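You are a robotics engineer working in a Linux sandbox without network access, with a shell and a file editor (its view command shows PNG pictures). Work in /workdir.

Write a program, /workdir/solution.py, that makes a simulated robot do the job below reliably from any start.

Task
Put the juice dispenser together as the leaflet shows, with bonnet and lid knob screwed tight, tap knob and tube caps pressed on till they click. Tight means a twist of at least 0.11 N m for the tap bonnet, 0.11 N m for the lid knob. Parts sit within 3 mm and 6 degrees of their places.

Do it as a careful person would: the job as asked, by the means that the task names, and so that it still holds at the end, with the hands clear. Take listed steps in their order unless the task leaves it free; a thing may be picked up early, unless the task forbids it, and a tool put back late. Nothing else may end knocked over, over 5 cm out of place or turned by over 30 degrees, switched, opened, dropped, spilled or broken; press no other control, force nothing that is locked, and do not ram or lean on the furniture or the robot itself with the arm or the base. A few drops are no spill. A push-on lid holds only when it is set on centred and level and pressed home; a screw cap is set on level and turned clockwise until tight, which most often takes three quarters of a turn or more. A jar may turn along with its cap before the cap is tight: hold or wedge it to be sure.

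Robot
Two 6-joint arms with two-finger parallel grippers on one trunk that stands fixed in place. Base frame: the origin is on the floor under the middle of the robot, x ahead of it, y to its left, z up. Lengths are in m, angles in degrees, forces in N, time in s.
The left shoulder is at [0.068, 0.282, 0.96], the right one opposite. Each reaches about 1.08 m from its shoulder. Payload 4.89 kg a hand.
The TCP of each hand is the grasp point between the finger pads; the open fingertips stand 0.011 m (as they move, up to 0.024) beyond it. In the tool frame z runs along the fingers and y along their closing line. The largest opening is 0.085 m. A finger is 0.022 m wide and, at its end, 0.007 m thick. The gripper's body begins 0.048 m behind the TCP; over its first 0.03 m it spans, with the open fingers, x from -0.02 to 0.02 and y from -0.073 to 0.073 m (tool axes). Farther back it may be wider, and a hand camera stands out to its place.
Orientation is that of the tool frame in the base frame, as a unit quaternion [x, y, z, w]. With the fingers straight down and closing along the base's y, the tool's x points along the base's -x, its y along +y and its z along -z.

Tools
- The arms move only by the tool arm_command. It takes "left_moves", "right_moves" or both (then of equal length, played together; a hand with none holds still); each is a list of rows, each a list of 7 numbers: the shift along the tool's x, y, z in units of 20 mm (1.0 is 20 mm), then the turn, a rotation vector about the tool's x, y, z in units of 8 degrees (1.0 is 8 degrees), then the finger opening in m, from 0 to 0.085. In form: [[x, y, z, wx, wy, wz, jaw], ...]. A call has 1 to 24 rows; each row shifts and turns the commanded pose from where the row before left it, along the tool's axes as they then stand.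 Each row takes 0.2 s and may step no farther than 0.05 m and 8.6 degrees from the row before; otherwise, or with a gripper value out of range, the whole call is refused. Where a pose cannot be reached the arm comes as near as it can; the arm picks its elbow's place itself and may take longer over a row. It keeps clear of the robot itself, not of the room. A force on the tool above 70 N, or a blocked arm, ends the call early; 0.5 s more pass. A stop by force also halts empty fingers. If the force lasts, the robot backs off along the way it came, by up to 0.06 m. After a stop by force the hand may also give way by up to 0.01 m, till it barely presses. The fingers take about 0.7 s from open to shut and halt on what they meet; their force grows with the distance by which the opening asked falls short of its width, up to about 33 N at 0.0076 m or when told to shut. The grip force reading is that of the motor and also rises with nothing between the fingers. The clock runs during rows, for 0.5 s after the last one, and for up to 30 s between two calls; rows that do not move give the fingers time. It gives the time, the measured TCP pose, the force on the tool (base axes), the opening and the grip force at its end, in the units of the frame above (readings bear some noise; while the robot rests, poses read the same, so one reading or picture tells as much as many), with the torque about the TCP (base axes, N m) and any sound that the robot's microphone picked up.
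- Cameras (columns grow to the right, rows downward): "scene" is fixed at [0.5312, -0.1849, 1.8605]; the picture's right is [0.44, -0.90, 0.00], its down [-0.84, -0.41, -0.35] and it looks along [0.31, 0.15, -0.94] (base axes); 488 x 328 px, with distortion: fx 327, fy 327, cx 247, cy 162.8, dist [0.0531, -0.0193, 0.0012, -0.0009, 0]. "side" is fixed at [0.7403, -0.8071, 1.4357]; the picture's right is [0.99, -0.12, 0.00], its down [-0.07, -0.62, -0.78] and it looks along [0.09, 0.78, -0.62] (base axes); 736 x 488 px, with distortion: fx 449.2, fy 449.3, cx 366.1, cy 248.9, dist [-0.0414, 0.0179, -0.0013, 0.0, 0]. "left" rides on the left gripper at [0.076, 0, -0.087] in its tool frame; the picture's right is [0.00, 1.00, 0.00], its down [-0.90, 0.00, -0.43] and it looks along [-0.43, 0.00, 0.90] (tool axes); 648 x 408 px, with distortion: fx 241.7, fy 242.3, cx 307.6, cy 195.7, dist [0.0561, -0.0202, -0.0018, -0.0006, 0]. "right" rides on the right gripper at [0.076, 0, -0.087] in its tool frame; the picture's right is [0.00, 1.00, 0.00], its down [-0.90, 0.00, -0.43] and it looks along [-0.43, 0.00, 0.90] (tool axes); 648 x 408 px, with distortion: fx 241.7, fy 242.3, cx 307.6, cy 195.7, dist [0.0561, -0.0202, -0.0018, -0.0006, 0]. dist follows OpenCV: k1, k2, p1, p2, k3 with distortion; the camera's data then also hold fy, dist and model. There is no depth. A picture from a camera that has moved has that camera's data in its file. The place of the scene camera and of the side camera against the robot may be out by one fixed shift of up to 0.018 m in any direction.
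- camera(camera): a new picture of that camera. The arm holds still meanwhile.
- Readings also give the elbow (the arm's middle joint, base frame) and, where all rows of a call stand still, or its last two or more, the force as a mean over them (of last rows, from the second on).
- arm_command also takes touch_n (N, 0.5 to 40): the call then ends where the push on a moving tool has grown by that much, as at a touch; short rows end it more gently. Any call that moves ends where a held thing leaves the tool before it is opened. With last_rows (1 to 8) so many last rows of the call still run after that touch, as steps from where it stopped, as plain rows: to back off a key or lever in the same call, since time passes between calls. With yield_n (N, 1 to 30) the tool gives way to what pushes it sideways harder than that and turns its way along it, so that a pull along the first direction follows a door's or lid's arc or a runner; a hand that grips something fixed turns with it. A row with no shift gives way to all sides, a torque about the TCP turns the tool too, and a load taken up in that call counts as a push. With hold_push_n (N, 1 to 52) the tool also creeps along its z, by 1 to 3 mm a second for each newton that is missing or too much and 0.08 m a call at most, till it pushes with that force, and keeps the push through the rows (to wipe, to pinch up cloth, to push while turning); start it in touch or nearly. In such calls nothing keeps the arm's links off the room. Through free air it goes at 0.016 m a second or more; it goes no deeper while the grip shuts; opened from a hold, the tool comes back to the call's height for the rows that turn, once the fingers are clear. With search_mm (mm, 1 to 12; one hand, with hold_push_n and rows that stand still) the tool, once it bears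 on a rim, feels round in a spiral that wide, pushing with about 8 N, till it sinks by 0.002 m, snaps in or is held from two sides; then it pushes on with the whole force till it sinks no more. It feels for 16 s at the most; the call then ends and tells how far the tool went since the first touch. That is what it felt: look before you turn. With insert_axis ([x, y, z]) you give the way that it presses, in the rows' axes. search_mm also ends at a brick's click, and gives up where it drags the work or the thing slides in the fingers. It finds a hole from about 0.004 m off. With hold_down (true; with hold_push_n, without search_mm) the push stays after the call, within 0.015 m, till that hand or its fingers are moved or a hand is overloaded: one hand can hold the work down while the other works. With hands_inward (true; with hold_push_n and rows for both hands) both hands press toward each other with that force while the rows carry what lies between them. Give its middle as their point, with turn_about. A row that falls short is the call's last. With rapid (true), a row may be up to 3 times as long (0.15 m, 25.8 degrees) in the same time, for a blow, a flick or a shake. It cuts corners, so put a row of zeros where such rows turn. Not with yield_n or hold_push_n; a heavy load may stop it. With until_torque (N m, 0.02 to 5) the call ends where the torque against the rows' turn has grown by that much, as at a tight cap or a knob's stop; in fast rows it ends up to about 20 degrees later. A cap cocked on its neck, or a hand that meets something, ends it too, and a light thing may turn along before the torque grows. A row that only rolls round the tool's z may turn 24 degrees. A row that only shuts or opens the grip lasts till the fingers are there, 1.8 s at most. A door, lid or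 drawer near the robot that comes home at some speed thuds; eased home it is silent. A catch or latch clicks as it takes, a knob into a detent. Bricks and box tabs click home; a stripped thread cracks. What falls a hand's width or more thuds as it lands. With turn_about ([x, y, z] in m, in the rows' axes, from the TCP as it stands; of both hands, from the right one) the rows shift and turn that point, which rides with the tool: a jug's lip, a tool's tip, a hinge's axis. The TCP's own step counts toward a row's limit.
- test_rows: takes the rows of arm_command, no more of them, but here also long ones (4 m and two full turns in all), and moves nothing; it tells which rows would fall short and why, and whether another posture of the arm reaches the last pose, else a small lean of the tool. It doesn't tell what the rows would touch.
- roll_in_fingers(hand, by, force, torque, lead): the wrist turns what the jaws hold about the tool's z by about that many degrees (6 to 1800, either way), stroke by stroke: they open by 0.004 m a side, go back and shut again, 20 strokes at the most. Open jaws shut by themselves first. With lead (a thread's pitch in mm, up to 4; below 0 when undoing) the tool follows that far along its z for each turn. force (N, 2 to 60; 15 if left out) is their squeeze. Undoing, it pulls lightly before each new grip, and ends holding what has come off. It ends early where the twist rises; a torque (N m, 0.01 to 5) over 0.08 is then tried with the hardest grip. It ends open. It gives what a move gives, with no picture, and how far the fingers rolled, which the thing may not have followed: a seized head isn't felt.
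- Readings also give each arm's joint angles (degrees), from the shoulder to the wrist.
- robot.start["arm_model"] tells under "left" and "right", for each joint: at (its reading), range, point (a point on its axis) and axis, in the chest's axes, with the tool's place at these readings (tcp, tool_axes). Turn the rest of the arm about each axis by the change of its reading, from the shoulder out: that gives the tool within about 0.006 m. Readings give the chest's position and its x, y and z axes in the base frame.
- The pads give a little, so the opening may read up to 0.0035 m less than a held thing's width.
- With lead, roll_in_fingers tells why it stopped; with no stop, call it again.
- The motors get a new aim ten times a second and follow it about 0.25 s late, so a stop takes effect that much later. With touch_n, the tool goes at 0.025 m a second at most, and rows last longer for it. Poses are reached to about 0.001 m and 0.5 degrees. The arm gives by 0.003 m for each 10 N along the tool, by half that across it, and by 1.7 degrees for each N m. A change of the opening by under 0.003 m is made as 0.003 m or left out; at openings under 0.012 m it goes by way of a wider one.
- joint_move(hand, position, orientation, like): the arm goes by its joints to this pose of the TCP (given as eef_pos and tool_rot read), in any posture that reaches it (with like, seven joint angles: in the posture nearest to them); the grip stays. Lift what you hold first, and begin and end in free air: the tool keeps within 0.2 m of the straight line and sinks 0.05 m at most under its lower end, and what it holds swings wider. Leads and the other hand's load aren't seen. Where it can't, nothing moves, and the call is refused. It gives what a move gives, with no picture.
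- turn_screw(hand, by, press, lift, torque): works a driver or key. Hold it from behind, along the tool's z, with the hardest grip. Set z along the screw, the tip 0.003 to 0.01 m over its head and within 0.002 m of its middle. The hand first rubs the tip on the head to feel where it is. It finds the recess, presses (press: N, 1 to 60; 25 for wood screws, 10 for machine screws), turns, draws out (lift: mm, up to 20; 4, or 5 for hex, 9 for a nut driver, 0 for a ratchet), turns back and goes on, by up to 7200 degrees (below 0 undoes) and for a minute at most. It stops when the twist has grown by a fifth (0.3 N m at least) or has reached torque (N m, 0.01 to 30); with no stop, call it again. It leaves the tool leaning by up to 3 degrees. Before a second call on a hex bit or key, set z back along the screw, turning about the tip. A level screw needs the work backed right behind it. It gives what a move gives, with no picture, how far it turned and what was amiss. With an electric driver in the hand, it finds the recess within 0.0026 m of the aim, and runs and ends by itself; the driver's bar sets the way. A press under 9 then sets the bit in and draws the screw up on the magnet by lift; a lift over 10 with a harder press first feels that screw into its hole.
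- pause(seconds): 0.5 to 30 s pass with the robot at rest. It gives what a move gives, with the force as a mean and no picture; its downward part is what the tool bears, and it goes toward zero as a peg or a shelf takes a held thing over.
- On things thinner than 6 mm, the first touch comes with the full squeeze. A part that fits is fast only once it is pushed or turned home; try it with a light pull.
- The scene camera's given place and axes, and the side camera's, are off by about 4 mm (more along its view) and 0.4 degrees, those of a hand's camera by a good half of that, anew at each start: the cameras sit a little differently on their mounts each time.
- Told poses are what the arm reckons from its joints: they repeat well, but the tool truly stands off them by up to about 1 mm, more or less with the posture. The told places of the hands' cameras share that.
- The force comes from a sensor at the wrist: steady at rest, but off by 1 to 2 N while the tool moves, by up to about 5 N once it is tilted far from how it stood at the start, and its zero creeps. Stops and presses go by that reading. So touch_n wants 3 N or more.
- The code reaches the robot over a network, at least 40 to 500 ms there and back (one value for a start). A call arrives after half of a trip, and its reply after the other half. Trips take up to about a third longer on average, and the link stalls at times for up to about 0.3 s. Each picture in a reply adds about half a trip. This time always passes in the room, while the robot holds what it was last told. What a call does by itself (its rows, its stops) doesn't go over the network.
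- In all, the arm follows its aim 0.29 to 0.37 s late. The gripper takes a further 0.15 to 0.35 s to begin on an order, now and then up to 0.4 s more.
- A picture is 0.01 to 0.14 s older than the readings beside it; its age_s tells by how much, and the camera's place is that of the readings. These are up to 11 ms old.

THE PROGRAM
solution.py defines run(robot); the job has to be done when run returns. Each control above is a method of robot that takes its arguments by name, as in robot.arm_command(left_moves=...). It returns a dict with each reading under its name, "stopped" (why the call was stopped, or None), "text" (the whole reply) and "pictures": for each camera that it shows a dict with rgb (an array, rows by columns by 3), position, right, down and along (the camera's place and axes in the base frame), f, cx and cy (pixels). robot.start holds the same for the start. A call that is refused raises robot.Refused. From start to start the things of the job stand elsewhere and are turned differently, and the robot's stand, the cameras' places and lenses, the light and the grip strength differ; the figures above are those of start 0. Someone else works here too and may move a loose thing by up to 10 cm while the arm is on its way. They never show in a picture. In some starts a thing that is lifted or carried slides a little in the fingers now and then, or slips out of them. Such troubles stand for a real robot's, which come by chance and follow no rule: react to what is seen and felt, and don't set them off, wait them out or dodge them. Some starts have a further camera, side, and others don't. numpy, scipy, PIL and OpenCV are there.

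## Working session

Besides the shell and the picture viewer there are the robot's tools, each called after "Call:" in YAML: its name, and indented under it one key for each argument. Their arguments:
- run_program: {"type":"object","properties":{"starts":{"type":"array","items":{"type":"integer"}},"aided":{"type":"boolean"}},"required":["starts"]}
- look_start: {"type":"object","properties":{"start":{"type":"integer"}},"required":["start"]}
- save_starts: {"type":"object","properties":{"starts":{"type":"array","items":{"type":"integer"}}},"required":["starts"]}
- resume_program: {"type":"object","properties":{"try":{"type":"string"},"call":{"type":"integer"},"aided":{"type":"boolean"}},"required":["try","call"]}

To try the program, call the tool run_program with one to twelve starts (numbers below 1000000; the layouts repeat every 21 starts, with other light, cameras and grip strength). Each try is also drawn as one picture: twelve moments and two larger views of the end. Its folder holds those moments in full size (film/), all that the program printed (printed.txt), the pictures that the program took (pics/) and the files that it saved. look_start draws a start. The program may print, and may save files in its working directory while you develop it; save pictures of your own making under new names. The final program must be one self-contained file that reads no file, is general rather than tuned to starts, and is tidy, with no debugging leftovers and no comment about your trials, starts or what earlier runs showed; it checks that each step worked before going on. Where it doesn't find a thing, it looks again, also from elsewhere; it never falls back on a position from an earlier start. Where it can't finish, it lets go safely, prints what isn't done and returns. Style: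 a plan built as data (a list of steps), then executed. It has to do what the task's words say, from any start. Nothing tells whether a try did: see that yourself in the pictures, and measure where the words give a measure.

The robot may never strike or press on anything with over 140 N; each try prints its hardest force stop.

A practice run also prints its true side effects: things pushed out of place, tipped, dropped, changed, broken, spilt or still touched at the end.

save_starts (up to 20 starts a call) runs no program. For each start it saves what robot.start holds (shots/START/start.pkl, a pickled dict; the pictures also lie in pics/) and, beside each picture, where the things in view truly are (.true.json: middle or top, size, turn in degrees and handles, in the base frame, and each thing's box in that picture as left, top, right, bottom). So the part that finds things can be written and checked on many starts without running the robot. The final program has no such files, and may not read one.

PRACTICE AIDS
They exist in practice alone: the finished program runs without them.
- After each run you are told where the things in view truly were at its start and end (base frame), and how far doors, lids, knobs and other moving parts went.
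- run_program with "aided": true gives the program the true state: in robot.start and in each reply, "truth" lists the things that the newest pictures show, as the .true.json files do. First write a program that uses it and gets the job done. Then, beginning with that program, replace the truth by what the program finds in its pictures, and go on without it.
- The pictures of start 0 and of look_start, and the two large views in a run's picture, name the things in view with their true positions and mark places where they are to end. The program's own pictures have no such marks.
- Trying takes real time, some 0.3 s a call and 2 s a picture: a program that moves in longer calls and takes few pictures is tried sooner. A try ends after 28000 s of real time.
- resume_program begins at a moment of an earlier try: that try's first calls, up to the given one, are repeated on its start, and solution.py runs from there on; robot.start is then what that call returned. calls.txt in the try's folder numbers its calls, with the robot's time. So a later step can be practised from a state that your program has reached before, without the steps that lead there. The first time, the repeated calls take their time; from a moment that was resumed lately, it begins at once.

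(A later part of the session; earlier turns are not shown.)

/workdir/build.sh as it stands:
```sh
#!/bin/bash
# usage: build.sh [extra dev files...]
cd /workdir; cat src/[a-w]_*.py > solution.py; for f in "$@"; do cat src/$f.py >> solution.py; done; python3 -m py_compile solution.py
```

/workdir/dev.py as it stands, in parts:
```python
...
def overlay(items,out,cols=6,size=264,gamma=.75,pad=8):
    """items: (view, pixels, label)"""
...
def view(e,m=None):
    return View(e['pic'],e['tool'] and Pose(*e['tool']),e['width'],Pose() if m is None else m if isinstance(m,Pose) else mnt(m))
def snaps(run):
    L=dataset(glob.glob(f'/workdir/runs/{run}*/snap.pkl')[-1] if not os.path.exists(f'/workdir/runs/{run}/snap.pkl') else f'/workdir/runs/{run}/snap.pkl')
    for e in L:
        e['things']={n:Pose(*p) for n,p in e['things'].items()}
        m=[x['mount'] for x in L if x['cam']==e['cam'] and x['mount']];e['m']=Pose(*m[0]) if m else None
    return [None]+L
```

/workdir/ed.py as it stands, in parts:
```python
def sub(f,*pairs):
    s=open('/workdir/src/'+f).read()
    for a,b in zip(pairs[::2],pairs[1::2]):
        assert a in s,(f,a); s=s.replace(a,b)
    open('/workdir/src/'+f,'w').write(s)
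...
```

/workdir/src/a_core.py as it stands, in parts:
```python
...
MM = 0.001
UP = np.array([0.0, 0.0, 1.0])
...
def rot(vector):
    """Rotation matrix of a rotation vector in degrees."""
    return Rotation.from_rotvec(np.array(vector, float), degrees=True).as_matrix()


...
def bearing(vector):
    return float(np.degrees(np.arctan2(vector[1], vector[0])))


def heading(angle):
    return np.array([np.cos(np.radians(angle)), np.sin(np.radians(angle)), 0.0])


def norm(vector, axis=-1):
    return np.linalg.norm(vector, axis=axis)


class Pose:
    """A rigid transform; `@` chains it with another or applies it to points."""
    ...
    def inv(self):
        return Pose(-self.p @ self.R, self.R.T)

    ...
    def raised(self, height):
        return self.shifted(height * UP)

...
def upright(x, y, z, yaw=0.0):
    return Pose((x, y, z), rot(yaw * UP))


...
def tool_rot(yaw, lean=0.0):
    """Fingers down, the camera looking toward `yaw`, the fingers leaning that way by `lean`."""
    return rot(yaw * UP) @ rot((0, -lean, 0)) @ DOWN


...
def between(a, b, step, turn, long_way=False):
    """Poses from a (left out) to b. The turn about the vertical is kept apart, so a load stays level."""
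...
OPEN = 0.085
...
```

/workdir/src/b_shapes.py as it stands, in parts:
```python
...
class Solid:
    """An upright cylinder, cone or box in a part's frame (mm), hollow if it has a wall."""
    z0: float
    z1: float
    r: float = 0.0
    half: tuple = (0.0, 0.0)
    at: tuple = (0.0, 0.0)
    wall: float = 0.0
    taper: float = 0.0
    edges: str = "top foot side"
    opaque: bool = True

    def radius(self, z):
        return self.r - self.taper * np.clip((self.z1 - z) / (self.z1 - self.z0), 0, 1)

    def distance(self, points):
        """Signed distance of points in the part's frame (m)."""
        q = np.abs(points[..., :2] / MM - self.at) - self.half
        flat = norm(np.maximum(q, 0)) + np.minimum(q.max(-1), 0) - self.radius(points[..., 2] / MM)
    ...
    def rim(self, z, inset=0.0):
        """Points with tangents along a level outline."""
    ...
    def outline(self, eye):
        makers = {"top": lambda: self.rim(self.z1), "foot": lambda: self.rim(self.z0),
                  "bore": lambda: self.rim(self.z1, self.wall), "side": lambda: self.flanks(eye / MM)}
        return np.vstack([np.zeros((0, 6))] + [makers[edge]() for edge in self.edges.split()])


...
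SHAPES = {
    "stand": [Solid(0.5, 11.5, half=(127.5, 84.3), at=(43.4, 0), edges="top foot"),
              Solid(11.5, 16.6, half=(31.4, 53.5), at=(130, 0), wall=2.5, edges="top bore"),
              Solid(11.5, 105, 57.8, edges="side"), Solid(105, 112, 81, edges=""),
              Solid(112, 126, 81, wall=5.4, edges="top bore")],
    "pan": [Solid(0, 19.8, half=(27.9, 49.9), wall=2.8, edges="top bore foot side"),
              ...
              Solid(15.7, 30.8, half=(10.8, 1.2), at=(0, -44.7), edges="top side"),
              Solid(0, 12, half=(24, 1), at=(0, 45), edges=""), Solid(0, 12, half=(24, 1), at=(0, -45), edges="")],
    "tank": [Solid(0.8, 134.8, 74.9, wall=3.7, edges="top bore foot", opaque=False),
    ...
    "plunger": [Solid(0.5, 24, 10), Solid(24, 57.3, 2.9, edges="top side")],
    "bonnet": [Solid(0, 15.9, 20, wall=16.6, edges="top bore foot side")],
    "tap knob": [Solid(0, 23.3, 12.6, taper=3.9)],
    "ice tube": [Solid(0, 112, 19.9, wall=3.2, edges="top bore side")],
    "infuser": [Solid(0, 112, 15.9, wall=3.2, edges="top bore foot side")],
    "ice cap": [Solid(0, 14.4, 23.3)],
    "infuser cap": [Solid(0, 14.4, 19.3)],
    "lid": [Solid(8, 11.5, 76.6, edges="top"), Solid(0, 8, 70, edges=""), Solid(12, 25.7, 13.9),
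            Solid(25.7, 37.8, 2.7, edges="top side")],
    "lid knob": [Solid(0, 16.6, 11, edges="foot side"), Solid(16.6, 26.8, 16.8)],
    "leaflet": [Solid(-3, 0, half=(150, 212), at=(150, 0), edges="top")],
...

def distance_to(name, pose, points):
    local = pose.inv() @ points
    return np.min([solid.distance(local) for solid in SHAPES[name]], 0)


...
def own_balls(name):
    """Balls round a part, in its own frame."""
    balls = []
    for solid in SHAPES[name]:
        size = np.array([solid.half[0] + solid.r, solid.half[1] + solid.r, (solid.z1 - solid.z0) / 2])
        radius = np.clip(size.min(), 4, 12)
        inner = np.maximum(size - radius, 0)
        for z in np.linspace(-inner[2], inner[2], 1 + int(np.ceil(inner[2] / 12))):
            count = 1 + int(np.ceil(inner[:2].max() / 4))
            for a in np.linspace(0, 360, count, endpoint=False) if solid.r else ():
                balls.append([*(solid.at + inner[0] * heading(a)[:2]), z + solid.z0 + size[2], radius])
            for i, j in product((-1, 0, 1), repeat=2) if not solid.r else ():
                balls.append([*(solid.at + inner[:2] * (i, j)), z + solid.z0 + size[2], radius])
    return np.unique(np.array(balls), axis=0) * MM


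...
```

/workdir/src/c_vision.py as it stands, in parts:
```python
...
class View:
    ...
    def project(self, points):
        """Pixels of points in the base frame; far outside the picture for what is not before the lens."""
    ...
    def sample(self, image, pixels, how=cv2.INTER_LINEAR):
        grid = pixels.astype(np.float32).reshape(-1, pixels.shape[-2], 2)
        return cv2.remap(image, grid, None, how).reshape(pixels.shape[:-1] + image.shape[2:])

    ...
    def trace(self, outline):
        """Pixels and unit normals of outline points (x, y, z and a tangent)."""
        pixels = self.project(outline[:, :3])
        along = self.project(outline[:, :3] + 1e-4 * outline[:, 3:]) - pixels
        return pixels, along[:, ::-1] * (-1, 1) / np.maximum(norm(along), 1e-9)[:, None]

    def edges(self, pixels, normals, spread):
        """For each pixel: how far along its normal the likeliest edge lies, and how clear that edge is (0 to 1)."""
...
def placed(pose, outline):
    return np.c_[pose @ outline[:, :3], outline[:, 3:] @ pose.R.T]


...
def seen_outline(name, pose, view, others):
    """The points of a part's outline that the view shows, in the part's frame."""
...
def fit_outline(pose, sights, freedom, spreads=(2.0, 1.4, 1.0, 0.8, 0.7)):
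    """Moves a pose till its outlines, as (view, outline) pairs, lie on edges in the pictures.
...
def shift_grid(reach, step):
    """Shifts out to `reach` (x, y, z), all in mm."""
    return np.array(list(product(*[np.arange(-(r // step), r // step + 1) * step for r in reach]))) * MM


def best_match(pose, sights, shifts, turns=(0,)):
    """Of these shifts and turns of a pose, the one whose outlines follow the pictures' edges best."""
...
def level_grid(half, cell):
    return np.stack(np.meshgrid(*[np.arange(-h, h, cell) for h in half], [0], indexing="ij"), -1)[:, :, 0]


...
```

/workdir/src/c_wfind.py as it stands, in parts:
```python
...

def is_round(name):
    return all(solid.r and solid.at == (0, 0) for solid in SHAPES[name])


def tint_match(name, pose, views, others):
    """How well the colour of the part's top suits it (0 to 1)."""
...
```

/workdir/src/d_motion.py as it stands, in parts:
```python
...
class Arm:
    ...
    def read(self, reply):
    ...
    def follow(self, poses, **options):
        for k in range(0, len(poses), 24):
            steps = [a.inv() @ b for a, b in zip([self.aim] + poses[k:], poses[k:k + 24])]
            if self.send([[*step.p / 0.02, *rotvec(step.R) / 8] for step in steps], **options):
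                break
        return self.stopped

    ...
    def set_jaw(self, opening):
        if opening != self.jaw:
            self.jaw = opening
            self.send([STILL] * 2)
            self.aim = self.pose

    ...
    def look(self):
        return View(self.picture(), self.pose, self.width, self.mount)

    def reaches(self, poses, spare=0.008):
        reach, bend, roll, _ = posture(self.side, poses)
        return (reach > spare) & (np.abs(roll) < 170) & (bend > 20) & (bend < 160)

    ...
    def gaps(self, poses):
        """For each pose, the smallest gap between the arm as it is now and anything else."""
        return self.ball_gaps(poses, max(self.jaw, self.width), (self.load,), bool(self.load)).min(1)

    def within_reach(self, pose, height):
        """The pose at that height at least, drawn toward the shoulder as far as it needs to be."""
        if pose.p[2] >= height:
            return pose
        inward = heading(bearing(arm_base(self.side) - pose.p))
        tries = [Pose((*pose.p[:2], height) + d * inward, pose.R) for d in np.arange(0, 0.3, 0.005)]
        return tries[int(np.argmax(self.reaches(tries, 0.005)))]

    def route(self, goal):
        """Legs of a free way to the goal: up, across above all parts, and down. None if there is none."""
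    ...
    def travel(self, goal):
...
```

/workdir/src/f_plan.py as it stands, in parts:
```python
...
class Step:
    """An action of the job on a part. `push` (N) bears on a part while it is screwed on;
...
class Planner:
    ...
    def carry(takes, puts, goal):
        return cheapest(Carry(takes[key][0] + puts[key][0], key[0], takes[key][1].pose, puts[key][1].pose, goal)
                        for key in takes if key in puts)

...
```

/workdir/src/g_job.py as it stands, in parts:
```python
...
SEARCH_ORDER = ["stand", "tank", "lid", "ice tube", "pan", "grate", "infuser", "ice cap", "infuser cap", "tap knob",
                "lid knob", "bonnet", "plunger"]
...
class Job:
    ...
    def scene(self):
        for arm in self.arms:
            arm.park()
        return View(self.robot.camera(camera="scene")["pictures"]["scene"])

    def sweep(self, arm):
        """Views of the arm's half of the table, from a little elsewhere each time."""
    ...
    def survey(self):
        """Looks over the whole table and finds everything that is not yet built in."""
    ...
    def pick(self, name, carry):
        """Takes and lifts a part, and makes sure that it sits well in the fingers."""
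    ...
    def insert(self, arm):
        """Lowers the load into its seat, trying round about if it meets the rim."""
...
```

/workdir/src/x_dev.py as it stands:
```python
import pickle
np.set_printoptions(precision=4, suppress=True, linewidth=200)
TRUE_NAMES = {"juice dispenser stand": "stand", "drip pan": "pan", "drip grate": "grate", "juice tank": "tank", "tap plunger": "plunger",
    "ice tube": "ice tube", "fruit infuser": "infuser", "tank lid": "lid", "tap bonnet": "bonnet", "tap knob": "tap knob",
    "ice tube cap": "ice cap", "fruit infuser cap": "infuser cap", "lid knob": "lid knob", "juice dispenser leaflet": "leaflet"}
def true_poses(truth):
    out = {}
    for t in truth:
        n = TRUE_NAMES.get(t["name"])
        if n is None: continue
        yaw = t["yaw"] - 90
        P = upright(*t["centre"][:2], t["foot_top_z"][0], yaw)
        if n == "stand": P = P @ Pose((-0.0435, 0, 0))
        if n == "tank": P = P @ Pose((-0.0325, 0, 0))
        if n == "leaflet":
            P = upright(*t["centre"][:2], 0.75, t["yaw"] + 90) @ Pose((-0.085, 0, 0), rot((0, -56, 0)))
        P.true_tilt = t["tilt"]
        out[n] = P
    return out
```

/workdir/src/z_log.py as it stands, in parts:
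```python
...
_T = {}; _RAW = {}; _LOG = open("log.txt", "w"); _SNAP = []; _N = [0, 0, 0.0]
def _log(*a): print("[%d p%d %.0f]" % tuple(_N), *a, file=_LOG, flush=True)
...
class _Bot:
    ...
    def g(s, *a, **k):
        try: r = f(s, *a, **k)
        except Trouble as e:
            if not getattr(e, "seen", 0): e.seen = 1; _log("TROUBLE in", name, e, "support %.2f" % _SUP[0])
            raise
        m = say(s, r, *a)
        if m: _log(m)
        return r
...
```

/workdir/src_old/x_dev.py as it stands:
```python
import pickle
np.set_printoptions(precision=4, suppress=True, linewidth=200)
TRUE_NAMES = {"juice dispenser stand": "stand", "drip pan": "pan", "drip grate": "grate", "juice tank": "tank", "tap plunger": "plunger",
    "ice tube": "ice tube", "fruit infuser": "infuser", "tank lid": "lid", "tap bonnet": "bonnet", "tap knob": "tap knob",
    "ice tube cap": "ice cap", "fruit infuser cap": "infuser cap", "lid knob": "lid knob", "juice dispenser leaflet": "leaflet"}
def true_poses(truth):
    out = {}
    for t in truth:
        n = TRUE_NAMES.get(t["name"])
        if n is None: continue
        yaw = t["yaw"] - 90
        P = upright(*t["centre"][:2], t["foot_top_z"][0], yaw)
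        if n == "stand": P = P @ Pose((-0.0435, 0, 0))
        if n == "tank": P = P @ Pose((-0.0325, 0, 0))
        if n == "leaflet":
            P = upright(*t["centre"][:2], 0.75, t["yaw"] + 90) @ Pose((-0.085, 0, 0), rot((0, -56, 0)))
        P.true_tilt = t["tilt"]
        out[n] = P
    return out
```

```bash
cd /workdir
cat > /tmp/p.py <<'E'
import sys; sys.path.insert(0,'/workdir')
from dev import *
for s,k,n,c in ((80,72,'ice cap',447),(63,84,'infuser',538),(68,138,'infuser cap',727),(78,130,'lid',975),(78,32,'pan',131)):
    L=snaps('025_start%d'%s);e=L[k];tb=Pose(*e['table']).inv()
    T={}
    for x in L[k+1:k+13]: T.update(true_poses(x['truth']))
    print(s,n,'from',(tb@e['things'][n].p)[:2],'stand',(tb@e['things']['stand'].p)[:2],'ended',n in T and tb@T[n].p)
    print(open('runs/025_start%d/calls.txt'%s).read().split('\n')[c-6:c+1])
E
python3 /tmp/p.py | sed 's/ s arm_command//g'
```

```text
80 ice cap from [-0.2081  0.4323] stand [-0.1503 -0.0407] ended [-0.6238  0.4443 -0.74  ]
['442 987.6', '443 989.3', '444 990.8 s pause', '445 991.3 s camera', '446 994.0', '447 996.5', '448 997.9']
63 infuser from [-0.0644  0.4962] stand [-0.1618  0.1219] ended [-0.1803  0.3033 -0.001 ]
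['533 1081.6', '534 1083.2', '535 1084.6 s pause', '536 1084.9 s camera', '537 1087.7', '538 1089.7', '539 1091.2']
68 infuser cap from [-0.0458  0.4743] stand [-0.1085 -0.0139] ended [-0.0906  0.1553  0.    ]
['722 1320.5', '723 1322.0', '724 1323.2 s pause', '725 1323.5 s camera', '726 1325.9', '727 1328.2', '728 1329.3']
78 lid from [-0.1106 -0.2899] stand [-0.1394  0.0935] ended [-0.2305 -0.1854  0.    ]
['970 1749.8', '971 1751.3', '972 1752.6 s pause', '973 1752.9 s camera', '974 1755.3', '975 1757.1', '976 1758.3']
78 pan from [-0.2738 -0.1847] stand [-0.1395  0.0941] ended [-0.2791 -0.192   0.    ]
['126 263.6', '127 265.3', '128 266.9', '129 268.2 s pause', '130 268.5 s camera', '131 270.5', '132 271.7']
```

```bash
cd /workdir && cat > src/y_drop.py <<'E'
def _drop(s):
    rng = np.random.default_rng(int(abs(s.arms[0].pose.p[0]) * 1e6))
    s.survey(); room = s.room; names = [n for n in SEARCH_ORDER if n not in ("stand", "tank")]; rng.shuffle(names); done = []
    for n in names:
        try:
            if _T[n].true_tilt > 3: done.append(n); continue
            room.things[n] = _T[n]
            holds = s.planner.holds(n, room.things[n])
            if not holds: continue
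            c = s.planner.carry(holds, holds, room.things[n]); arm = c.arm
            s.pick(n, c)
            for _ in range(300):
                at = room.things["stand"].p + rng.uniform(.11, .3) * heading(rng.uniform(0, 360)) + rng.uniform(.12, .25) * UP
                P = Pose(at, tool_rot(rng.uniform(-90, 90), rng.uniform(0, 60)))
                if room.holds(at, .13) and arm.reaches([P], .02)[0] and arm.gaps([P])[0] > .02 and all(norm((room.things[m].p - at)[:2]) > .07 + .07 * (m in ("tank", "lid") or n == "lid") for m in SEARCH_ORDER[1:] if m != n) and arm.route(P): break
            else: P = arm.aim
            for stop, lw in filter(None, arm.route(P)): arm.follow(between(arm.aim, stop, .04, 8.3, lw))
            arm.load = None; arm.set_jaw(OPEN); s.robot.pause(seconds=2); s.robot.camera(camera="scene"); done.append(n)
            room.things[n] = _T[n]
        except Trouble as e:
            _log("skip", n, e)
            for a in s.arms: a.load = None; a.set_jaw(OPEN); a.follow(between(a.aim, a.within_reach(a.aim, 1.0), .03, 8))
    s.todo = [Step("sweep", "a")]
    for a in s.arms: s.sweep(a)
    s.scene()
    for n in done:
        t = _RAW[n]; _log("REST", n, t); s.todo = [Step("close", n)]
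        if t["centre"][2] < .7 or t["tilt"] < 2: continue
        ps = [(a, Pose((*t["centre"][:2], t["foot_top_z"][1] + h), tool_rot(y, l))) for h in (.05, .1) for l in (0, 20, 40) for y in rng.uniform(-150, 150, 6) for a in s.arms]
        for a, P in ps:
            if a.reaches([P], .02)[0] and a.gaps([P])[0] > .01 and a.route(P):
                try: a.travel(P); a.look()
                except Trouble: pass
                break
    s.todo = []
Job.work = _drop
E
./build.sh x_dev z_log y_drop
```

```text
(no output)
```

Call:
run_program:
  starts: [84,85,86,87,89,90,92,94]
  aided: true

```text
start 84: the program ran to its end; ended at 500 s after 275 calls; force stops 0; side effects: jd knob on the floor; picture: runs/026_start84/film.png
truly, at the start (base frame, m): juice dispenser stand middle [0.852, -0.007, 0.803], turned -89.0 degrees; drip pan middle [0.733, -0.386, 0.75], turned 119.0 degrees; drip grate middle [0.941, -0.382, 0.756], turned -4.0 degrees; juice tank middle [0.83, 0.199, 0.807], turned 85.0 degrees; tap plunger middle [0.706, -0.208, 0.769], turned 74.0 degrees; ice tube middle [1.006, 0.322, 0.796], turned 8.0 degrees; fruit infuser middle [0.862, 0.47, 0.796], turned 44.0 degrees; tank lid middle [0.922, -0.235, 0.759], turned -65.0 degrees; tap bonnet middle [0.665, 0.24, 0.748], turned 170.0 degrees; tap knob middle [0.664, 0.038, 0.753], turned 99.0 degrees; ice tube cap middle [0.717, 0.328, 0.747], turned -77.0 degrees; fruit infuser cap middle [0.643, 0.301, 0.747], turned -76.0 degrees; lid knob middle [0.854, -0.417, 0.754], turned 80.0 degrees
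truly, at the end (base frame, m): 
The dispenser is put together.

start 85: the program ran to its end; ended at 565 s after 314 calls; force stops 0; side effects: none; picture: runs/026_start85/film.png
truly, at the start (base frame, m): juice dispenser stand middle [0.778, -0.258, 0.803], turned 78.0 degrees; drip pan middle [0.62, -0.419, 0.75], turned -22.0 degrees; drip grate middle [0.611, -0.685, 0.756], turned 36.0 degrees; juice tank middle [0.869, -0.073, 0.807], turned 67.0 degrees; tap plunger middle [0.714, -0.002, 0.769], turned -94.0 degrees; ice tube middle [0.832, 0.077, 0.796], turned 68.0 degrees; fruit infuser middle [0.691, -0.097, 0.796], turned 173.0 degrees; tank lid middle [0.761, -0.553, 0.759], turned -20.0 degrees; tap bonnet middle [0.674, 0.073, 0.748], turned -10.0 degrees; tap knob middle [0.701, 0.136, 0.753], turned 14.0 degrees; ice tube cap middle [0.961, 0.171, 0.747], turned -171.0 degrees; fruit infuser cap middle [0.756, 0.289, 0.747], turned 71.0 degrees; lid knob middle [0.627, -0.54, 0.754], turned -163.0 degrees; juice dispenser leaflet middle [0.961, -0.638, 0.873], turned -104.0 degrees
truly, at the end (base frame, m): juice dispenser stand middle [0.778, -0.258, 0.803], turned 78.0 degrees; drip pan middle [1.051, -0.335, 0.75], turned -93.0 degrees; drip grate middle [0.827, -0.382, 0.766], turned -89.0 degrees; juice tank middle [0.869, -0.073, 0.807], turned 67.0 degrees; tap plunger middle [0.862, -0.338, 0.762], turned -18.0 degrees; ice tube middle [0.832, 0.077, 0.796], turned 68.0 degrees; fruit infuser middle [0.738, -0.558, 0.756], turned 117.0 degrees; tank lid middle [0.942, -0.212, 0.77], turned -19.0 degrees; tap bonnet middle [0.837, -0.452, 0.748], turned 132.0 degrees; tap knob middle [1.07, -0.171,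 0.753], turned -79.0 degrees; ice tube cap middle [0.774, -0.448, 0.748], turned -33.0 degrees; fruit infuser cap middle [0.701, -0.532, 0.748], turned 1.0 degrees; lid knob middle [0.735, -0.458, 0.754], turned -83.0 degrees
The dispenser is put together.

start 86: the program ran to its end; ended at 486 s after 289 calls; force stops 0; side effects: jd knob on the floor; picture: runs/026_start86/film.png
truly, at the start (base frame, m): juice dispenser stand middle [0.774, 0.222, 0.803], turned -74.0 degrees; drip pan middle [0.671, 0.02, 0.75], turned 99.0 degrees; drip grate middle [0.787, -0.195, 0.756], turned -78.0 degrees; juice tank middle [0.79, 0.459, 0.807], turned -79.0 degrees; tap plunger middle [0.721, 0.34, 0.769], turned -38.0 degrees; ice tube middle [0.892, 0.61, 0.796], turned -1.0 degrees; fruit infuser middle [0.708, 0.632, 0.796], turned -134.0 degrees; tank lid middle [0.836, 0.014, 0.759], turned -61.0 degrees; tap bonnet middle [0.604, 0.668, 0.748], turned -150.0 degrees; tap knob middle [0.611, 0.366, 0.753], turned -92.0 degrees; ice tube cap middle [0.607, 0.575, 0.747], turned -110.0 degrees; fruit infuser cap middle [0.876, 0.705, 0.747], turned 110.0 degrees; lid knob middle [0.9, -0.179, 0.754], turned -180.0 degrees
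truly, at the end (base frame, m): juice dispenser stand middle [0.774, 0.222, 0.803], turned -74.0 degrees; drip pan middle [0.818, 0.085, 0.75], turned 10.0 degrees; drip grate middle [0.766, 0.086, 0.762], turned -5.0 degrees; juice tank middle [0.791, 0.459, 0.807], turned -79.0 degrees; tap plunger middle [0.675, 0.396, 0.75], turned 22.0 degrees; ice tube middle [0.585, 0.808, 0.76], turned 108.0 degrees; fruit infuser middle [1.058, 0.17, 0.758], turned -131.0 degrees; tank lid middle [0.948, 0.065, 0.759], turned -29.0 degrees; tap bonnet middle [0.926, 0.304, 0.748], turned 142.0 degrees; tap knob middle [0.721, 0.16, 0.765], turned -122.0 degrees; ice tube cap middle [0.551, 0.654, 0.747], turned -105.0 degrees; fruit infuser cap middle [0.804, -0.007, 0.747], turned 52.0 degrees; lid knob middle [-0.123, 0.218, 0.017], turned -84.0 degrees
The dispenser is put together.

start 87: the program ran to its end; ended at 463 s after 278 calls; force stops 0; side effects: jd plunger on the floor; picture: runs/026_start87/film.png
truly, at the start (base frame, m): juice dispenser stand middle [0.795, 0.14, 0.803], turned -73.0 degrees; drip pan middle [0.909, -0.278, 0.75], turned 129.0 degrees; drip grate middle [0.698, -0.102, 0.756], turned 109.0 degrees; juice tank middle [0.805, 0.352, 0.807], turned -80.0 degrees; tap plunger middle [0.622, 0.389, 0.769], turned -119.0 degrees; ice tube middle [0.723, 0.662, 0.796], turned 56.0 degrees; fruit infuser middle [1.011, 0.412, 0.796], turned 33.0 degrees; tank lid middle [0.868, -0.081, 0.759], turned -117.0 degrees; tap bonnet middle [0.588, 0.441, 0.748], turned 86.0 degrees; tap knob middle [0.673, 0.479, 0.753], turned 53.0 degrees; ice tube cap middle [0.821, 0.582, 0.747], turned 131.0 degrees; fruit infuser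 cap middle [0.564, 0.609, 0.747], turned 144.0 degrees; lid knob middle [0.766, -0.252, 0.754], turned -93.0 degrees
truly, at the end (base frame, m): 
The dispenser is put together.

start 89: the program ran to its end; ended at 493 s after 285 calls; force stops 0; side effects: none; picture: runs/026_start89/film.png
truly, at the start (base frame, m): juice dispenser stand middle [0.787, 0.143, 0.803], turned -91.0 degrees; drip pan middle [0.659, -0.105, 0.75], turned -150.0 degrees; drip grate middle [0.764, -0.227, 0.756], turned -164.0 degrees; juice tank middle [0.772, 0.346, 0.807], turned -93.0 degrees; tap plunger middle [0.624, 0.042, 0.769], turned -25.0 degrees; ice tube middle [0.923, 0.5, 0.796], turned -125.0 degrees; fruit infuser middle [0.665, 0.492, 0.796], turned -172.0 degrees; tank lid middle [0.83, -0.062, 0.759], turned -91.0 degrees; tap bonnet middle [0.616, 0.357, 0.748], turned -5.0 degrees; tap knob middle [0.96, 0.416, 0.753], turned 130.0 degrees; ice tube cap middle [0.603, 0.562, 0.747], turned -147.0 degrees; fruit infuser cap middle [0.848, 0.614, 0.747], turned -94.0 degrees; lid knob middle [0.744, -0.309, 0.754], turned -22.0 degrees
truly, at the end (base frame, m): 
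The dispenser is put together.

start 90: the program ran to its end; ended at 564 s after 311 calls; force stops 0; side effects: none; picture: runs/026_start90/film.png
truly, at the start (base frame, m): juice dispenser stand middle [0.8, -0.079, 0.803], turned -96.0 degrees; drip pan middle [0.657, -0.236, 0.75], turned 86.0 degrees; drip grate middle [0.653, -0.396, 0.756], turned -148.0 degrees; juice tank middle [0.865, 0.125, 0.807], turned -94.0 degrees; tap plunger middle [1.013, 0.003, 0.769], turned -140.0 degrees; ice tube middle [1.002, -0.127, 0.796], turned -6.0 degrees; fruit infuser middle [0.803, 0.429, 0.796], turned -144.0 degrees; tank lid middle [0.835, -0.274, 0.759], turned -101.0 degrees; tap bonnet middle [0.722, 0.259, 0.748], turned -91.0 degrees; tap knob middle [0.732, 0.313, 0.753], turned -8.0 degrees; ice tube cap middle [0.937, 0.249, 0.747], turned 38.0 degrees; fruit infuser cap middle [0.705, 0.082, 0.747], turned -158.0 degrees; lid knob middle [0.783, -0.416, 0.754], turned -47.0 degrees
truly, at the end (base frame, m): juice dispenser stand middle [0.8, -0.079, 0.803], turned -96.0 degrees; drip pan middle [0.858, 0.024, 0.757], turned 165.0 degrees; drip grate middle [0.726, 0.101, 0.756], turned -58.0 degrees; juice tank middle [0.866, 0.125, 0.807], turned -95.0 degrees; tap plunger middle [1.049, -0.178, 0.75], turned -82.0 degrees; ice tube middle [0.748, -0.277, 0.76], turned 65.0 degrees; fruit infuser middle [0.782, 0.059, 0.762], turned 0.0 degrees; tank lid middle [0.877, -0.362, 0.759], turned -115.0 degrees; tap bonnet middle [0.727, -0.179, 0.748], turned 142.0 degrees; tap knob middle [0.696, -0.325, 0.752], turned -50.0 degrees; ice tube cap middle [0.756, 0.168, 0.747], turned 40.0 degrees; fruit infuser cap middle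 [0.754, 0.101, 0.747], turned -92.0 degrees; lid knob middle [0.702, -0.099, 0.766], turned -141.0 degrees
The dispenser is put together.

start 92: the program ran to its end; ended at 504 s after 274 calls; force stops 0; side effects: none; picture: runs/026_start92/film.png
truly, at the start (base frame, m): juice dispenser stand middle [0.814, 0.257, 0.803], turned -79.0 degrees; drip pan middle [0.71, 0.03, 0.75], turned 46.0 degrees; drip grate middle [0.756, -0.13, 0.756], turned 23.0 degrees; juice tank middle [0.853, 0.481, 0.807], turned 97.0 degrees; tap plunger middle [0.638, 0.285, 0.769], turned -36.0 degrees; ice tube middle [0.571, 0.526, 0.796], turned -37.0 degrees; fruit infuser middle [0.635, 0.47, 0.796], turned -93.0 degrees; tank lid middle [0.934, 0.037, 0.759], turned -64.0 degrees; tap bonnet middle [0.532, 0.677, 0.748], turned -79.0 degrees; tap knob middle [0.591, 0.666, 0.753], turned -54.0 degrees; ice tube cap middle [0.888, 0.702, 0.747], turned -22.0 degrees; fruit infuser cap middle [0.76, 0.629, 0.747], turned -138.0 degrees; lid knob middle [0.948, -0.177, 0.754], turned 159.0 degrees
truly, at the end (base frame, m): 
The dispenser is put together.

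start 94: the program ran to its end; ended at 594 s after 276 calls; force stops 0; side effects: jd core cap on the floor; picture: runs/026_start94/film.png
truly, at the start (base frame, m): juice dispenser stand middle [0.837, -0.068, 0.803], turned -92.0 degrees; drip pan middle [0.719, -0.24, 0.75], turned 9.0 degrees; drip grate middle [0.821, -0.497, 0.756], turned -92.0 degrees; juice tank middle [0.833, 0.124, 0.807], turned -99.0 degrees; tap plunger middle [0.803, 0.378, 0.769], turned -11.0 degrees; ice tube middle [0.842, 0.284, 0.796], turned 165.0 degrees; fruit infuser middle [0.972, 0.067, 0.796], turned -6.0 degrees; tank lid middle [0.858, -0.331, 0.759], turned 84.0 degrees; tap bonnet middle [0.935, 0.302, 0.748], turned 32.0 degrees; tap knob middle [0.754, 0.288, 0.753], turned -113.0 degrees; ice tube cap middle [0.652, 0.057, 0.747], turned -155.0 degrees; fruit infuser cap middle [0.655, 0.177, 0.747], turned -100.0 degrees; lid knob middle [0.673, -0.355, 0.754], turned 63.0 degrees
truly, at the end (base frame, m): 
The dispenser is put together.
```

```bash
cd /workdir; du -sm runs/026*/snap.pkl | cut -f1 | tr '\n' ' '; python3 - <<'E'
import glob,re,collections
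D=collections.defaultdict(list)
for f in sorted(glob.glob('runs/026*/log.txt')):
    for l in open(f):
        if 'REST' in l:
            n=l.split('REST ')[1].split(' {')[0];t=eval('{'+l.split(' {')[1])
            D[n].append('%s:%d/%d'%(f[14:16],t['tilt'],round((t['centre'][2]-.74)*1000)))
        elif 'skip' in l or 'CRASH' in l: print(f[14:16],l[:110].strip())
for n,v in D.items(): print(n,' '.join(v))
E
```

```text
13 17 15 15 13 16 13 12 84 [169 p35 310] skip tap knob the tap knob is not where it was
86 [98 p23 174] skip ice cap the ice cap is not where it was
87 [149 p32 252] skip pan the pan is not where it was
89 [49 p14 83] skip grate the right arm was stopped: stopped in row 3 (right hand): the held thing left the tool;
94 [174 p35 379] skip ice cap the ice cap is not where it was
lid 84:0/19 85:9/30 86:0/19 87:0/19 89:0/19 90:0/19 92:0/19 94:0/19
grate 84:8/22 85:15/26 86:8/22 87:61/47 90:180/16 92:0/16 94:0/16
bonnet 84:39/227 85:180/8 86:0/8 87:0/8 89:180/20 90:0/8 92:0/8 94:0/8
infuser cap 84:0/7 85:180/8 86:0/7 87:0/7 89:0/7 90:0/7 92:0/7 94:0/7
plunger 84:0/29 85:90/22 86:90/10 87:90/-730 89:0/29 90:90/10 92:0/29 94:0/29
ice cap 84:0/7 85:180/8 87:91/24 89:0/7 90:0/7 92:0/7
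ice tube 84:0/56 85:0/56 86:90/20 87:90/20 89:90/20 90:90/20 92:0/56 94:0/56
pan 84:0/10 85:0/10 86:0/10 89:0/10 90:12/17 92:0/10 94:0/10
infuser 84:0/56 85:90/16 86:88/18 87:0/56 89:90/16 90:96/22 92:0/56 94:0/56
lid knob 84:0/14 85:180/14 86:96/-723 87:36/136 89:180/26 90:180/26 92:24/139 94:0/14
tap knob 85:98/13 86:99/25 87:78/11 89:32/192 90:78/12 92:0/13 94:17/177
```

```bash
cd /workdir && cat > /tmp/p.py <<'E'
import sys; sys.path.insert(0,'/workdir')
from dev import *
it=[]
for s in (85,86,87,89,90):
    L=snaps('026_start%d'%s)
    for k,e in enumerate(L):
        if e and e['tag'].startswith('close'):
            n=e['tag'][10:];t=[t for t in e['truth'] if TRUE_NAMES.get(t['name'])==n][0];v=view(e,e['m'])
            r=max(t['size'])*.55;uv=v.project(np.array(t['centre'])+r*np.vstack([np.eye(3),-np.eye(3)]))
            it.append((v,uv,'%d:%d %s %d'%(s,k,n,t['tilt'])))
overlay(it,'v/a.png',cols=8,size=190,pad=4)
E
python3 /tmp/p.py
```

```text
(no output)
```

View /workdir/v/a.png

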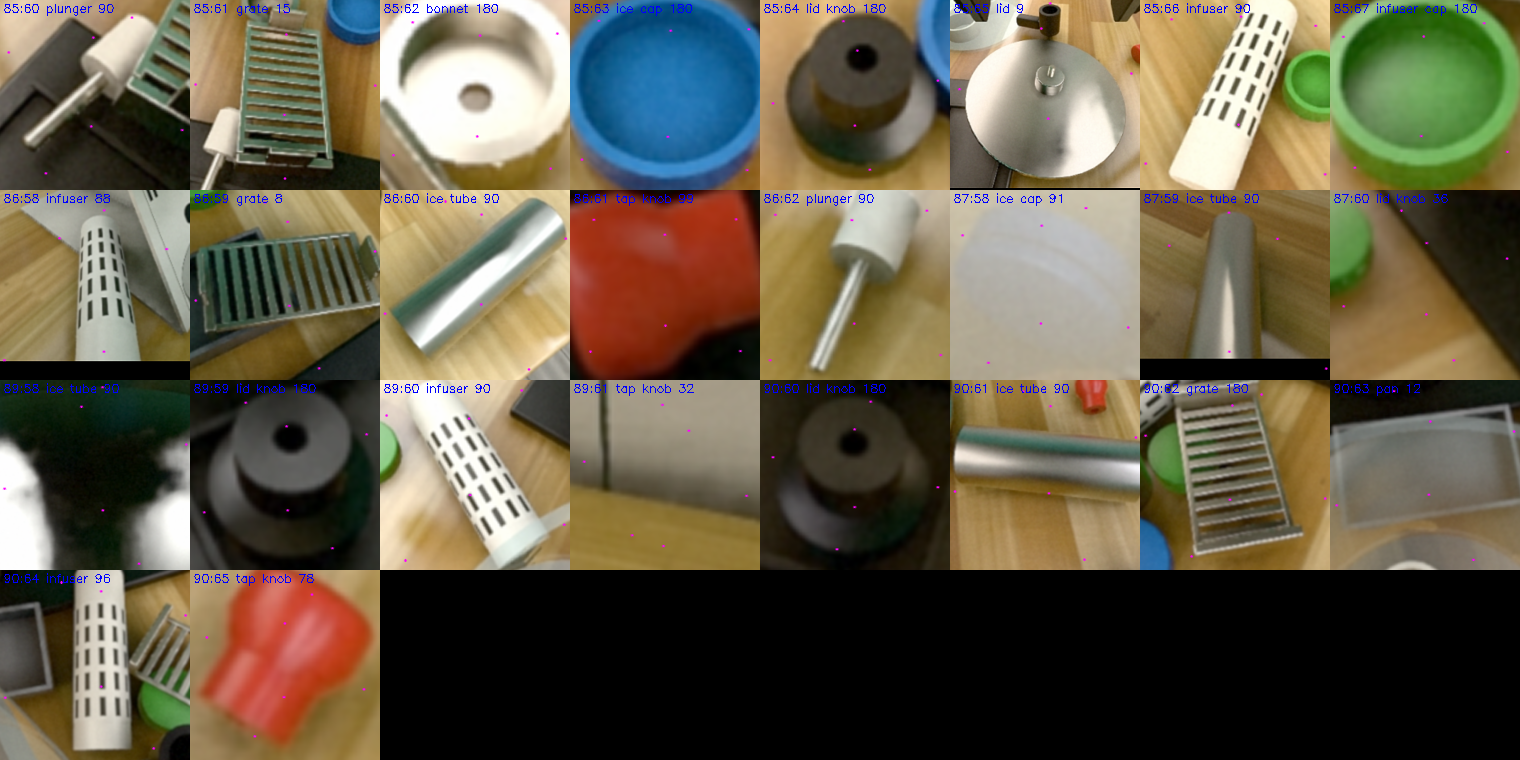

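```bash
cd /workdir && cat > /tmp/p.py <<'E'
import sys; sys.path.insert(0,'/workdir')
from dev import *
ims=[]
def side(v,P,n,w=20,z0=-4,z1=34,S=12):
    # plane through the axis, facing the camera
    ax=P.R[:,2];u=np.cross(ax,v.pose.p-P.p);u/=norm(u)
    X,Z=np.meshgrid(np.arange(-w,w,1/S),np.arange(z1,z0,-1/S))
    im=v.sample(v.rgb,v.project(P.p+X[...,None]*MM*u+Z[...,None]*MM*ax),cv2.INTER_CUBIC)
    im=(255*(np.clip(im,0,255)/255)**.7).astype(np.uint8)
    for x in range(-w,w,5):
        for z in range(0,z1,5): cv2.circle(im,((x+w)*S,(z1-z)*S),1,(0,0,255),-1)
    ims.append(im)
L=snaps('026_start90');e=L[65];v=view(e,e['m']);t=[t for t in e['truth'] if t['name']=='tap knob'][0];print(t)
c=np.array(t['centre'])
# axis direction from the red blob
m=(v.rgb[...,0]>1.8*v.rgb[...,1]);g=level_grid((.03,.03),.0003)+c;M=v.sample(m.astype(np.float32),v.project(g))>.5;q=g[M][:,:2];q-=q.mean(0)
a=max(range(360),key=lambda a:-((q@heading(a)[:2])**3).mean()+((q@heading(a)[:2])*(q@heading(a+90)[:2])**2).mean());print(a)
R=rot(a*UP)@rot((0,78,0));P=Pose(c-R[:,2]*.013,R);side(v,P,0);print(np.degrees(np.arccos(R[:,2]@(v.pose.p-c)/norm(v.pose.p-c))))
for s,k in ((63,69),(64,53)):
    L=snaps('025_start%d'%s);e=L[k];v=view(e,e['m']);side(v,L[k+1]['things']['tap knob'].raised(-.025),0)
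cv2.imwrite('v/a.png',np.hstack(ims)[...,::-1])
E
python3 /tmp/p.py
```

```text
{'name': 'tap knob', 'centre': [0.696, -0.325, 0.752], 'size': [0.025, 0.025, 0.026], 'yaw': -50.0, 'tilt': 78, 'foot_top_z': [0.734, 0.769]}
258
100.26269102213337
```

View /workdir/v/a.png

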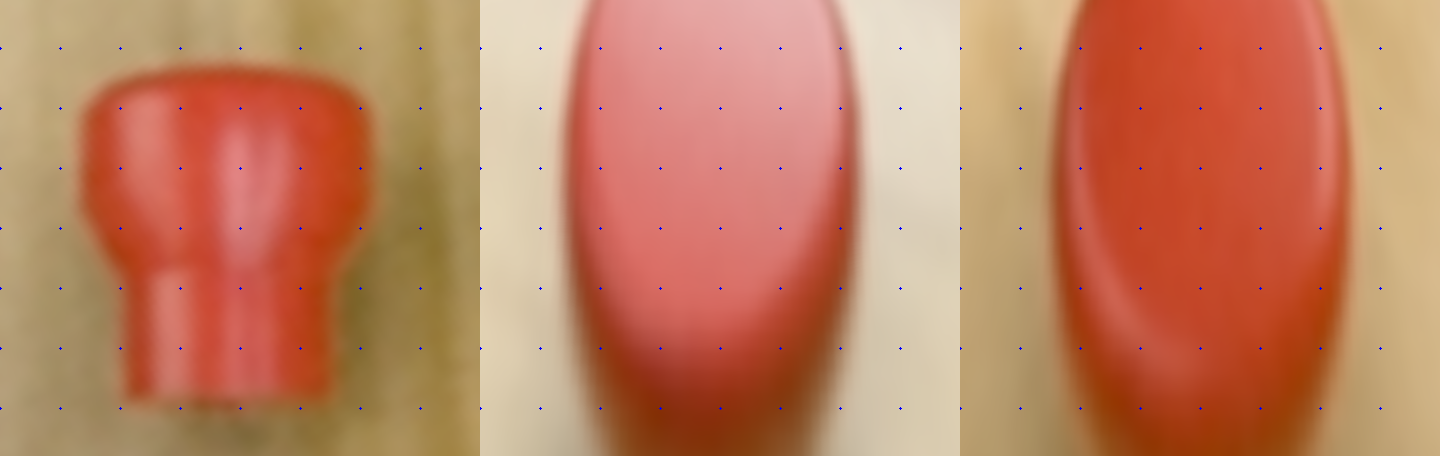

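```bash
cd /workdir && cat > /tmp/p.py <<'E'
import sys; sys.path.insert(0,'/workdir')
from dev import *
# ring response maps: for rings (r,z) about the part's axis, mean edge agreement
def ringmap(items,rs,zs,half):
    M=np.zeros((len(zs),len(rs)))
    for v,P in items:
        b=bearing(P.inv()@v.pose.p)+(0 if half=='near' else 180);a=np.radians(b+np.linspace(-100,100,30))
        for i,z in enumerate(zs):
            for j,r in enumerate(rs):
                o=placed(P,np.c_[r*MM*np.cos(a),r*MM*np.sin(a),z*MM+0*a,-np.sin(a),np.cos(a),0*a]);px,n=v.trace(o)
                d=v.sample(v.rgb,px+.5*n,cv2.INTER_CUBIC)-v.sample(v.rgb,px-.5*n,cv2.INTER_CUBIC);M[i,j]+=np.sqrt(norm(d)).mean()
    M/=len(items);pk=np.argwhere(M==cv2.dilate(M,np.ones((5,5))));pk=sorted(pk,key=lambda k:-M[tuple(k)])[:4]
    return ['r%.1f z%.1f %.2f'%(rs[j],zs[i],M[i,j]) for i,j in pk]
A=[];B=[]
for run in ['025_start%d'%s for s in (63,64,65,68,69,70,71,78,79,80)]:
    L=snaps(run)
    for k,e in enumerate(L):
        if e and e['load']=='tap knob' and 'pick' in e['by']:
            T=true_poses(L[k-1]['truth'])['tap knob'];v=view(L[k-1],e['m'])
            P=L[k]['things']['tap knob'];tool=Pose(*e['tool'])
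            P0=upright(*P.p[:2],.74);d=(T.p-P0.p)@tool.R[:,0]
            A.append((v,P0,d,tool));B.append((view(e,e['m']),P))
print('mean dx',np.mean([a[2] for a in A])/MM,np.std([a[2] for a in A])/MM,len(A))
for nm,it in (('table',[a[:2] for a in A]),('hand',B)):
    for h in ('near','far'): print(nm,h,ringmap(it,np.arange(7.5,13.5,.25),np.arange(-2,28,.5),h))
L=snaps('026_start85')
for k,n,h in ((62,'bonnet',16),(63,'ice cap',14.6),(67,'infuser cap',14.6),(64,'lid knob',28.5)):
    e=L[k];v=view(e,e['m']);T=true_poses(e['truth'])[n];P=Pose((*T.p[:2],.74+h*MM),rot((0,180,0)))
    S=[(v,seen_outline(n,P,v,{}))];P=best_match(P,S,shift_grid((3,3,0),.3));P,s=fit_outline(P,S,(2,2,.1,0,0,0))
    print(n,s,ringmap([(v,P)],np.arange(2,24,.2),np.array([0.]),'far'),ringmap([(v,P)],np.arange(2,24,.2),np.array([0.]),'near'))
E
python3 /tmp/p.py
```

```text
mean dx -0.5450228518091913 0.7499820570143316 14
table near ['r12.5 z21.5 5.45', 'r12.0 z27.5 5.27', 'r9.5 z2.5 4.72', 'r8.8 z0.0 4.70']
table far ['r12.2 z24.5 6.21']
hand near ['r8.8 z0.0 8.28', 'r12.0 z6.5 5.92', 'r10.0 z27.0 4.37', 'r12.5 z2.0 4.35']
hand far ['r10.0 z27.5 5.62', 'r12.8 z-0.5 4.78', 'r9.0 z-1.5 3.92', 'r10.0 z4.5 3.26']
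bonnet 0.7545959805505771 ['r15.2 z0.0 10.87', 'r20.2 z0.0 7.42', 'r5.6 z0.0 5.80', 'r8.2 z0.0 5.10'] ['r20.2 z0.0 9.10', 'r15.4 z0.0 5.32', 'r3.6 z0.0 5.00', 'r9.2 z0.0 3.84']
ice cap 0.8475980491712849 ['r23.8 z0.0 7.20', 'r20.6 z0.0 6.24', 'r14.4 z0.0 2.43', 'r12.4 z0.0 2.32'] ['r23.6 z0.0 7.24', 'r20.4 z0.0 6.89', 'r14.2 z0.0 2.37', 'r16.6 z0.0 2.22']
infuser cap 0.792010183194875 ['r16.4 z0.0 8.74', 'r19.8 z0.0 7.77', 'r7.4 z0.0 3.25', 'r23.6 z0.0 2.99'] ['r16.4 z0.0 7.35', 'r19.6 z0.0 6.41', 'r14.8 z0.0 2.66', 'r23.8 z0.0 2.61']
lid knob 0.8658220021344475 ['r11.2 z0.0 7.63', 'r3.4 z0.0 6.40', 'r15.8 z0.0 2.86', 'r19.0 z0.0 2.05'] ['r3.2 z0.0 6.03', 'r11.2 z0.0 4.15', 'r13.4 z0.0 3.53', 'r15.8 z0.0 3.43']
```

```bash
cd /workdir && cp -r src src_025 && cat ed.py && python3 - <<'E'
from ed import *
sub('b_shapes','''    """An upright cylinder, cone or box in a part's frame (mm), hollow if it has a wall."""''',
 '''    """An upright cylinder, cone or box in a part's frame (mm): hollow if it has a wall, open below if a mouth."""''',
 '''    taper: float = 0.0
''','''    taper: float = 0.0
    mouth: float = 0.0
''',
 '''        return np.vstack([np.zeros((0, 6))] + [makers[edge]() for edge in self.edges.split()])''',
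 '''        mouth = self.rim(self.z0, self.r - self.mouth) if self.mouth else np.zeros((0, 6))
        return np.vstack([mouth] + [makers[edge]() for edge in self.edges.split()])''',
 '''              Solid(0, 12, half=(24, 1), at=(0, 45), edges=""), Solid(0, 12, half=(24, 1), at=(0, -45), edges="")],''',
 '''              Solid(0, 12, half=(24, 1.2), at=(0, 44.7), edges="foot"),
              Solid(0, 12, half=(24, 1.2), at=(0, -44.7), edges="foot")],''',
 'Solid(0, 15.9, 20, wall=16.6, edges','Solid(0, 15.9, 20, wall=16.6, mouth=15.2, edges',
 '[Solid(0, 23.3, 12.6, taper=3.9)],','''[Solid(0, 10.5, 8.7, mouth=3.3, edges="foot side"), Solid(10.5, 17, 12.5, taper=3.8, edges="side"),
                 Solid(17, 23.8, 12.4, edges="top side"), Solid(23.8, 26, 9, edges="")],''',
 'wall=3.2, edges="top bore side")','wall=3.2, edges="top bore foot side")',
 'Solid(0, 14.4, 23.3)','Solid(0, 14.4, 23.3, mouth=20.3)','Solid(0, 14.4, 19.3)','Solid(0, 14.4, 19.3, mouth=16.3)',
 'Solid(0, 16.6, 11, edges','Solid(0, 16.6, 11, mouth=3.3, edges',
 '''

def distance_to(''','''# The other ways in which a part can lie on the table, as turns from upright.
ON_SIDE, ON_END, ON_HEAD = (0, 90, 0), (90, 0, 0), (0, 180, 0)
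TUMBLES = {"pan": [ON_SIDE, ON_END, ON_HEAD], "plunger": [ON_SIDE], "lid": [], "stand": [], "tank": [],
           "tap knob": [(0, 78, 0), (0, 98, 0), ON_HEAD], "lid knob": [(0, 72, 0), (0, 96, 0), ON_HEAD]}


def is_round(name):
    return all(solid.r and solid.at == (0, 0) for solid in SHAPES[name])


@cache
def hull(name):
    """Points along all rims of a part."""
    rims = [solid.rim(z)[:, :3] for solid in SHAPES[name] for z in (solid.z0, solid.z1)]
    corners = [(*solid.at + np.multiply(solid.half, signs), z) for solid in SHAPES[name]
               for signs in product((-1, 1), repeat=2) for z in (solid.z0, solid.z1)]
    return np.unique(np.vstack([rim[::1 + len(rim) // 20] for rim in rims] + corners), axis=0) * MM


def middle(name):
    return (hull(name).min(0) + hull(name).max(0)) / 2


def heights(name, pose):
    """Of the part's lowest and highest point."""
    z = (pose @ hull(name))[:, 2]
    return z.min(), z.max()


def resting(name, R):
    """The pose of a part turned by R that lies on the level of the origin, with its axis's middle above it."""
    pose = Pose(-R[:, 2] * middle(name)[2], R)
    return pose.raised(-heights(name, pose)[0]) if pose.tilt > 0.1 else Pose(R=R)


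def rests(name):
    return [resting(name, rot(turn)) for turn in [(0, 0, 0), *TUMBLES.get(name, [ON_SIDE, ON_HEAD])]]


def distance_to(''',
 '''    balls = []
    for solid in SHAPES[name]:
        size''','''    balls = [[*point / MM, 0] for point in hull(name)]
    for solid in SHAPES[name]:
        size''')
sub('c_wfind','''def is_round(name):
    return all(solid.r and solid.at == (0, 0) for solid in SHAPES[name])


''','')
E
cat t6.py | head -50
```

```text
def sub(f,*pairs):
    s=open('/workdir/src/'+f).read()
    for a,b in zip(pairs[::2],pairs[1::2]):
        assert a in s,(f,a); s=s.replace(a,b)
    open('/workdir/src/'+f,'w').write(s)
def cut(f,a,b,new):
    s=open('/workdir/src/'+f).read();i=s.index(a);j=s.index(b,i+1) if b else len(s);open('/workdir/src/'+f,'w').write(s[:i]+new+s[j:])
from dev import *
class J(Job):
    def __init__(s,e): s.room=Room(Pose(*e['table']));s.room.things=dict(e['things']);s.room.hosts=e['hosts']
if __name__=='__main__':
  L=snaps('024_start66')
  for k,n in((18,'stand'),(22,'pan'),(39,'stand'),(43,'tank'),(47,'plunger'),(50,'tank'),(37,'tank')):
    e=L[k];j=J(e);t=time.time();j.locate(view(e,e['m']),n);P=j.room.things[n];T=true_poses(e['truth'])[n];print(k,n,((P.p-T.p)/MM).round(1),round(wrap(P.yaw-T.yaw,180),1),round(time.time()-t,2))
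  j=J(L[55]);C=Chart([view(e,e['m']) for e in L[57:69]],j.room.table,TABLE_HALF+.03);t=time.time();P,m=C.find('stand',j.room);print(P.p,m,time.time()-t)Traceback (most recent call last):
  File "<stdin>", line 2, in <module>
  File "/workdir/ed.py", line 2, in sub
    s=open('/workdir/src/'+f).read()
      ~~~~^^^^^^^^^^^^^^^^^^^
FileNotFoundError: [Errno 2] No such file or directory: '/workdir/src/b_shapes'
```

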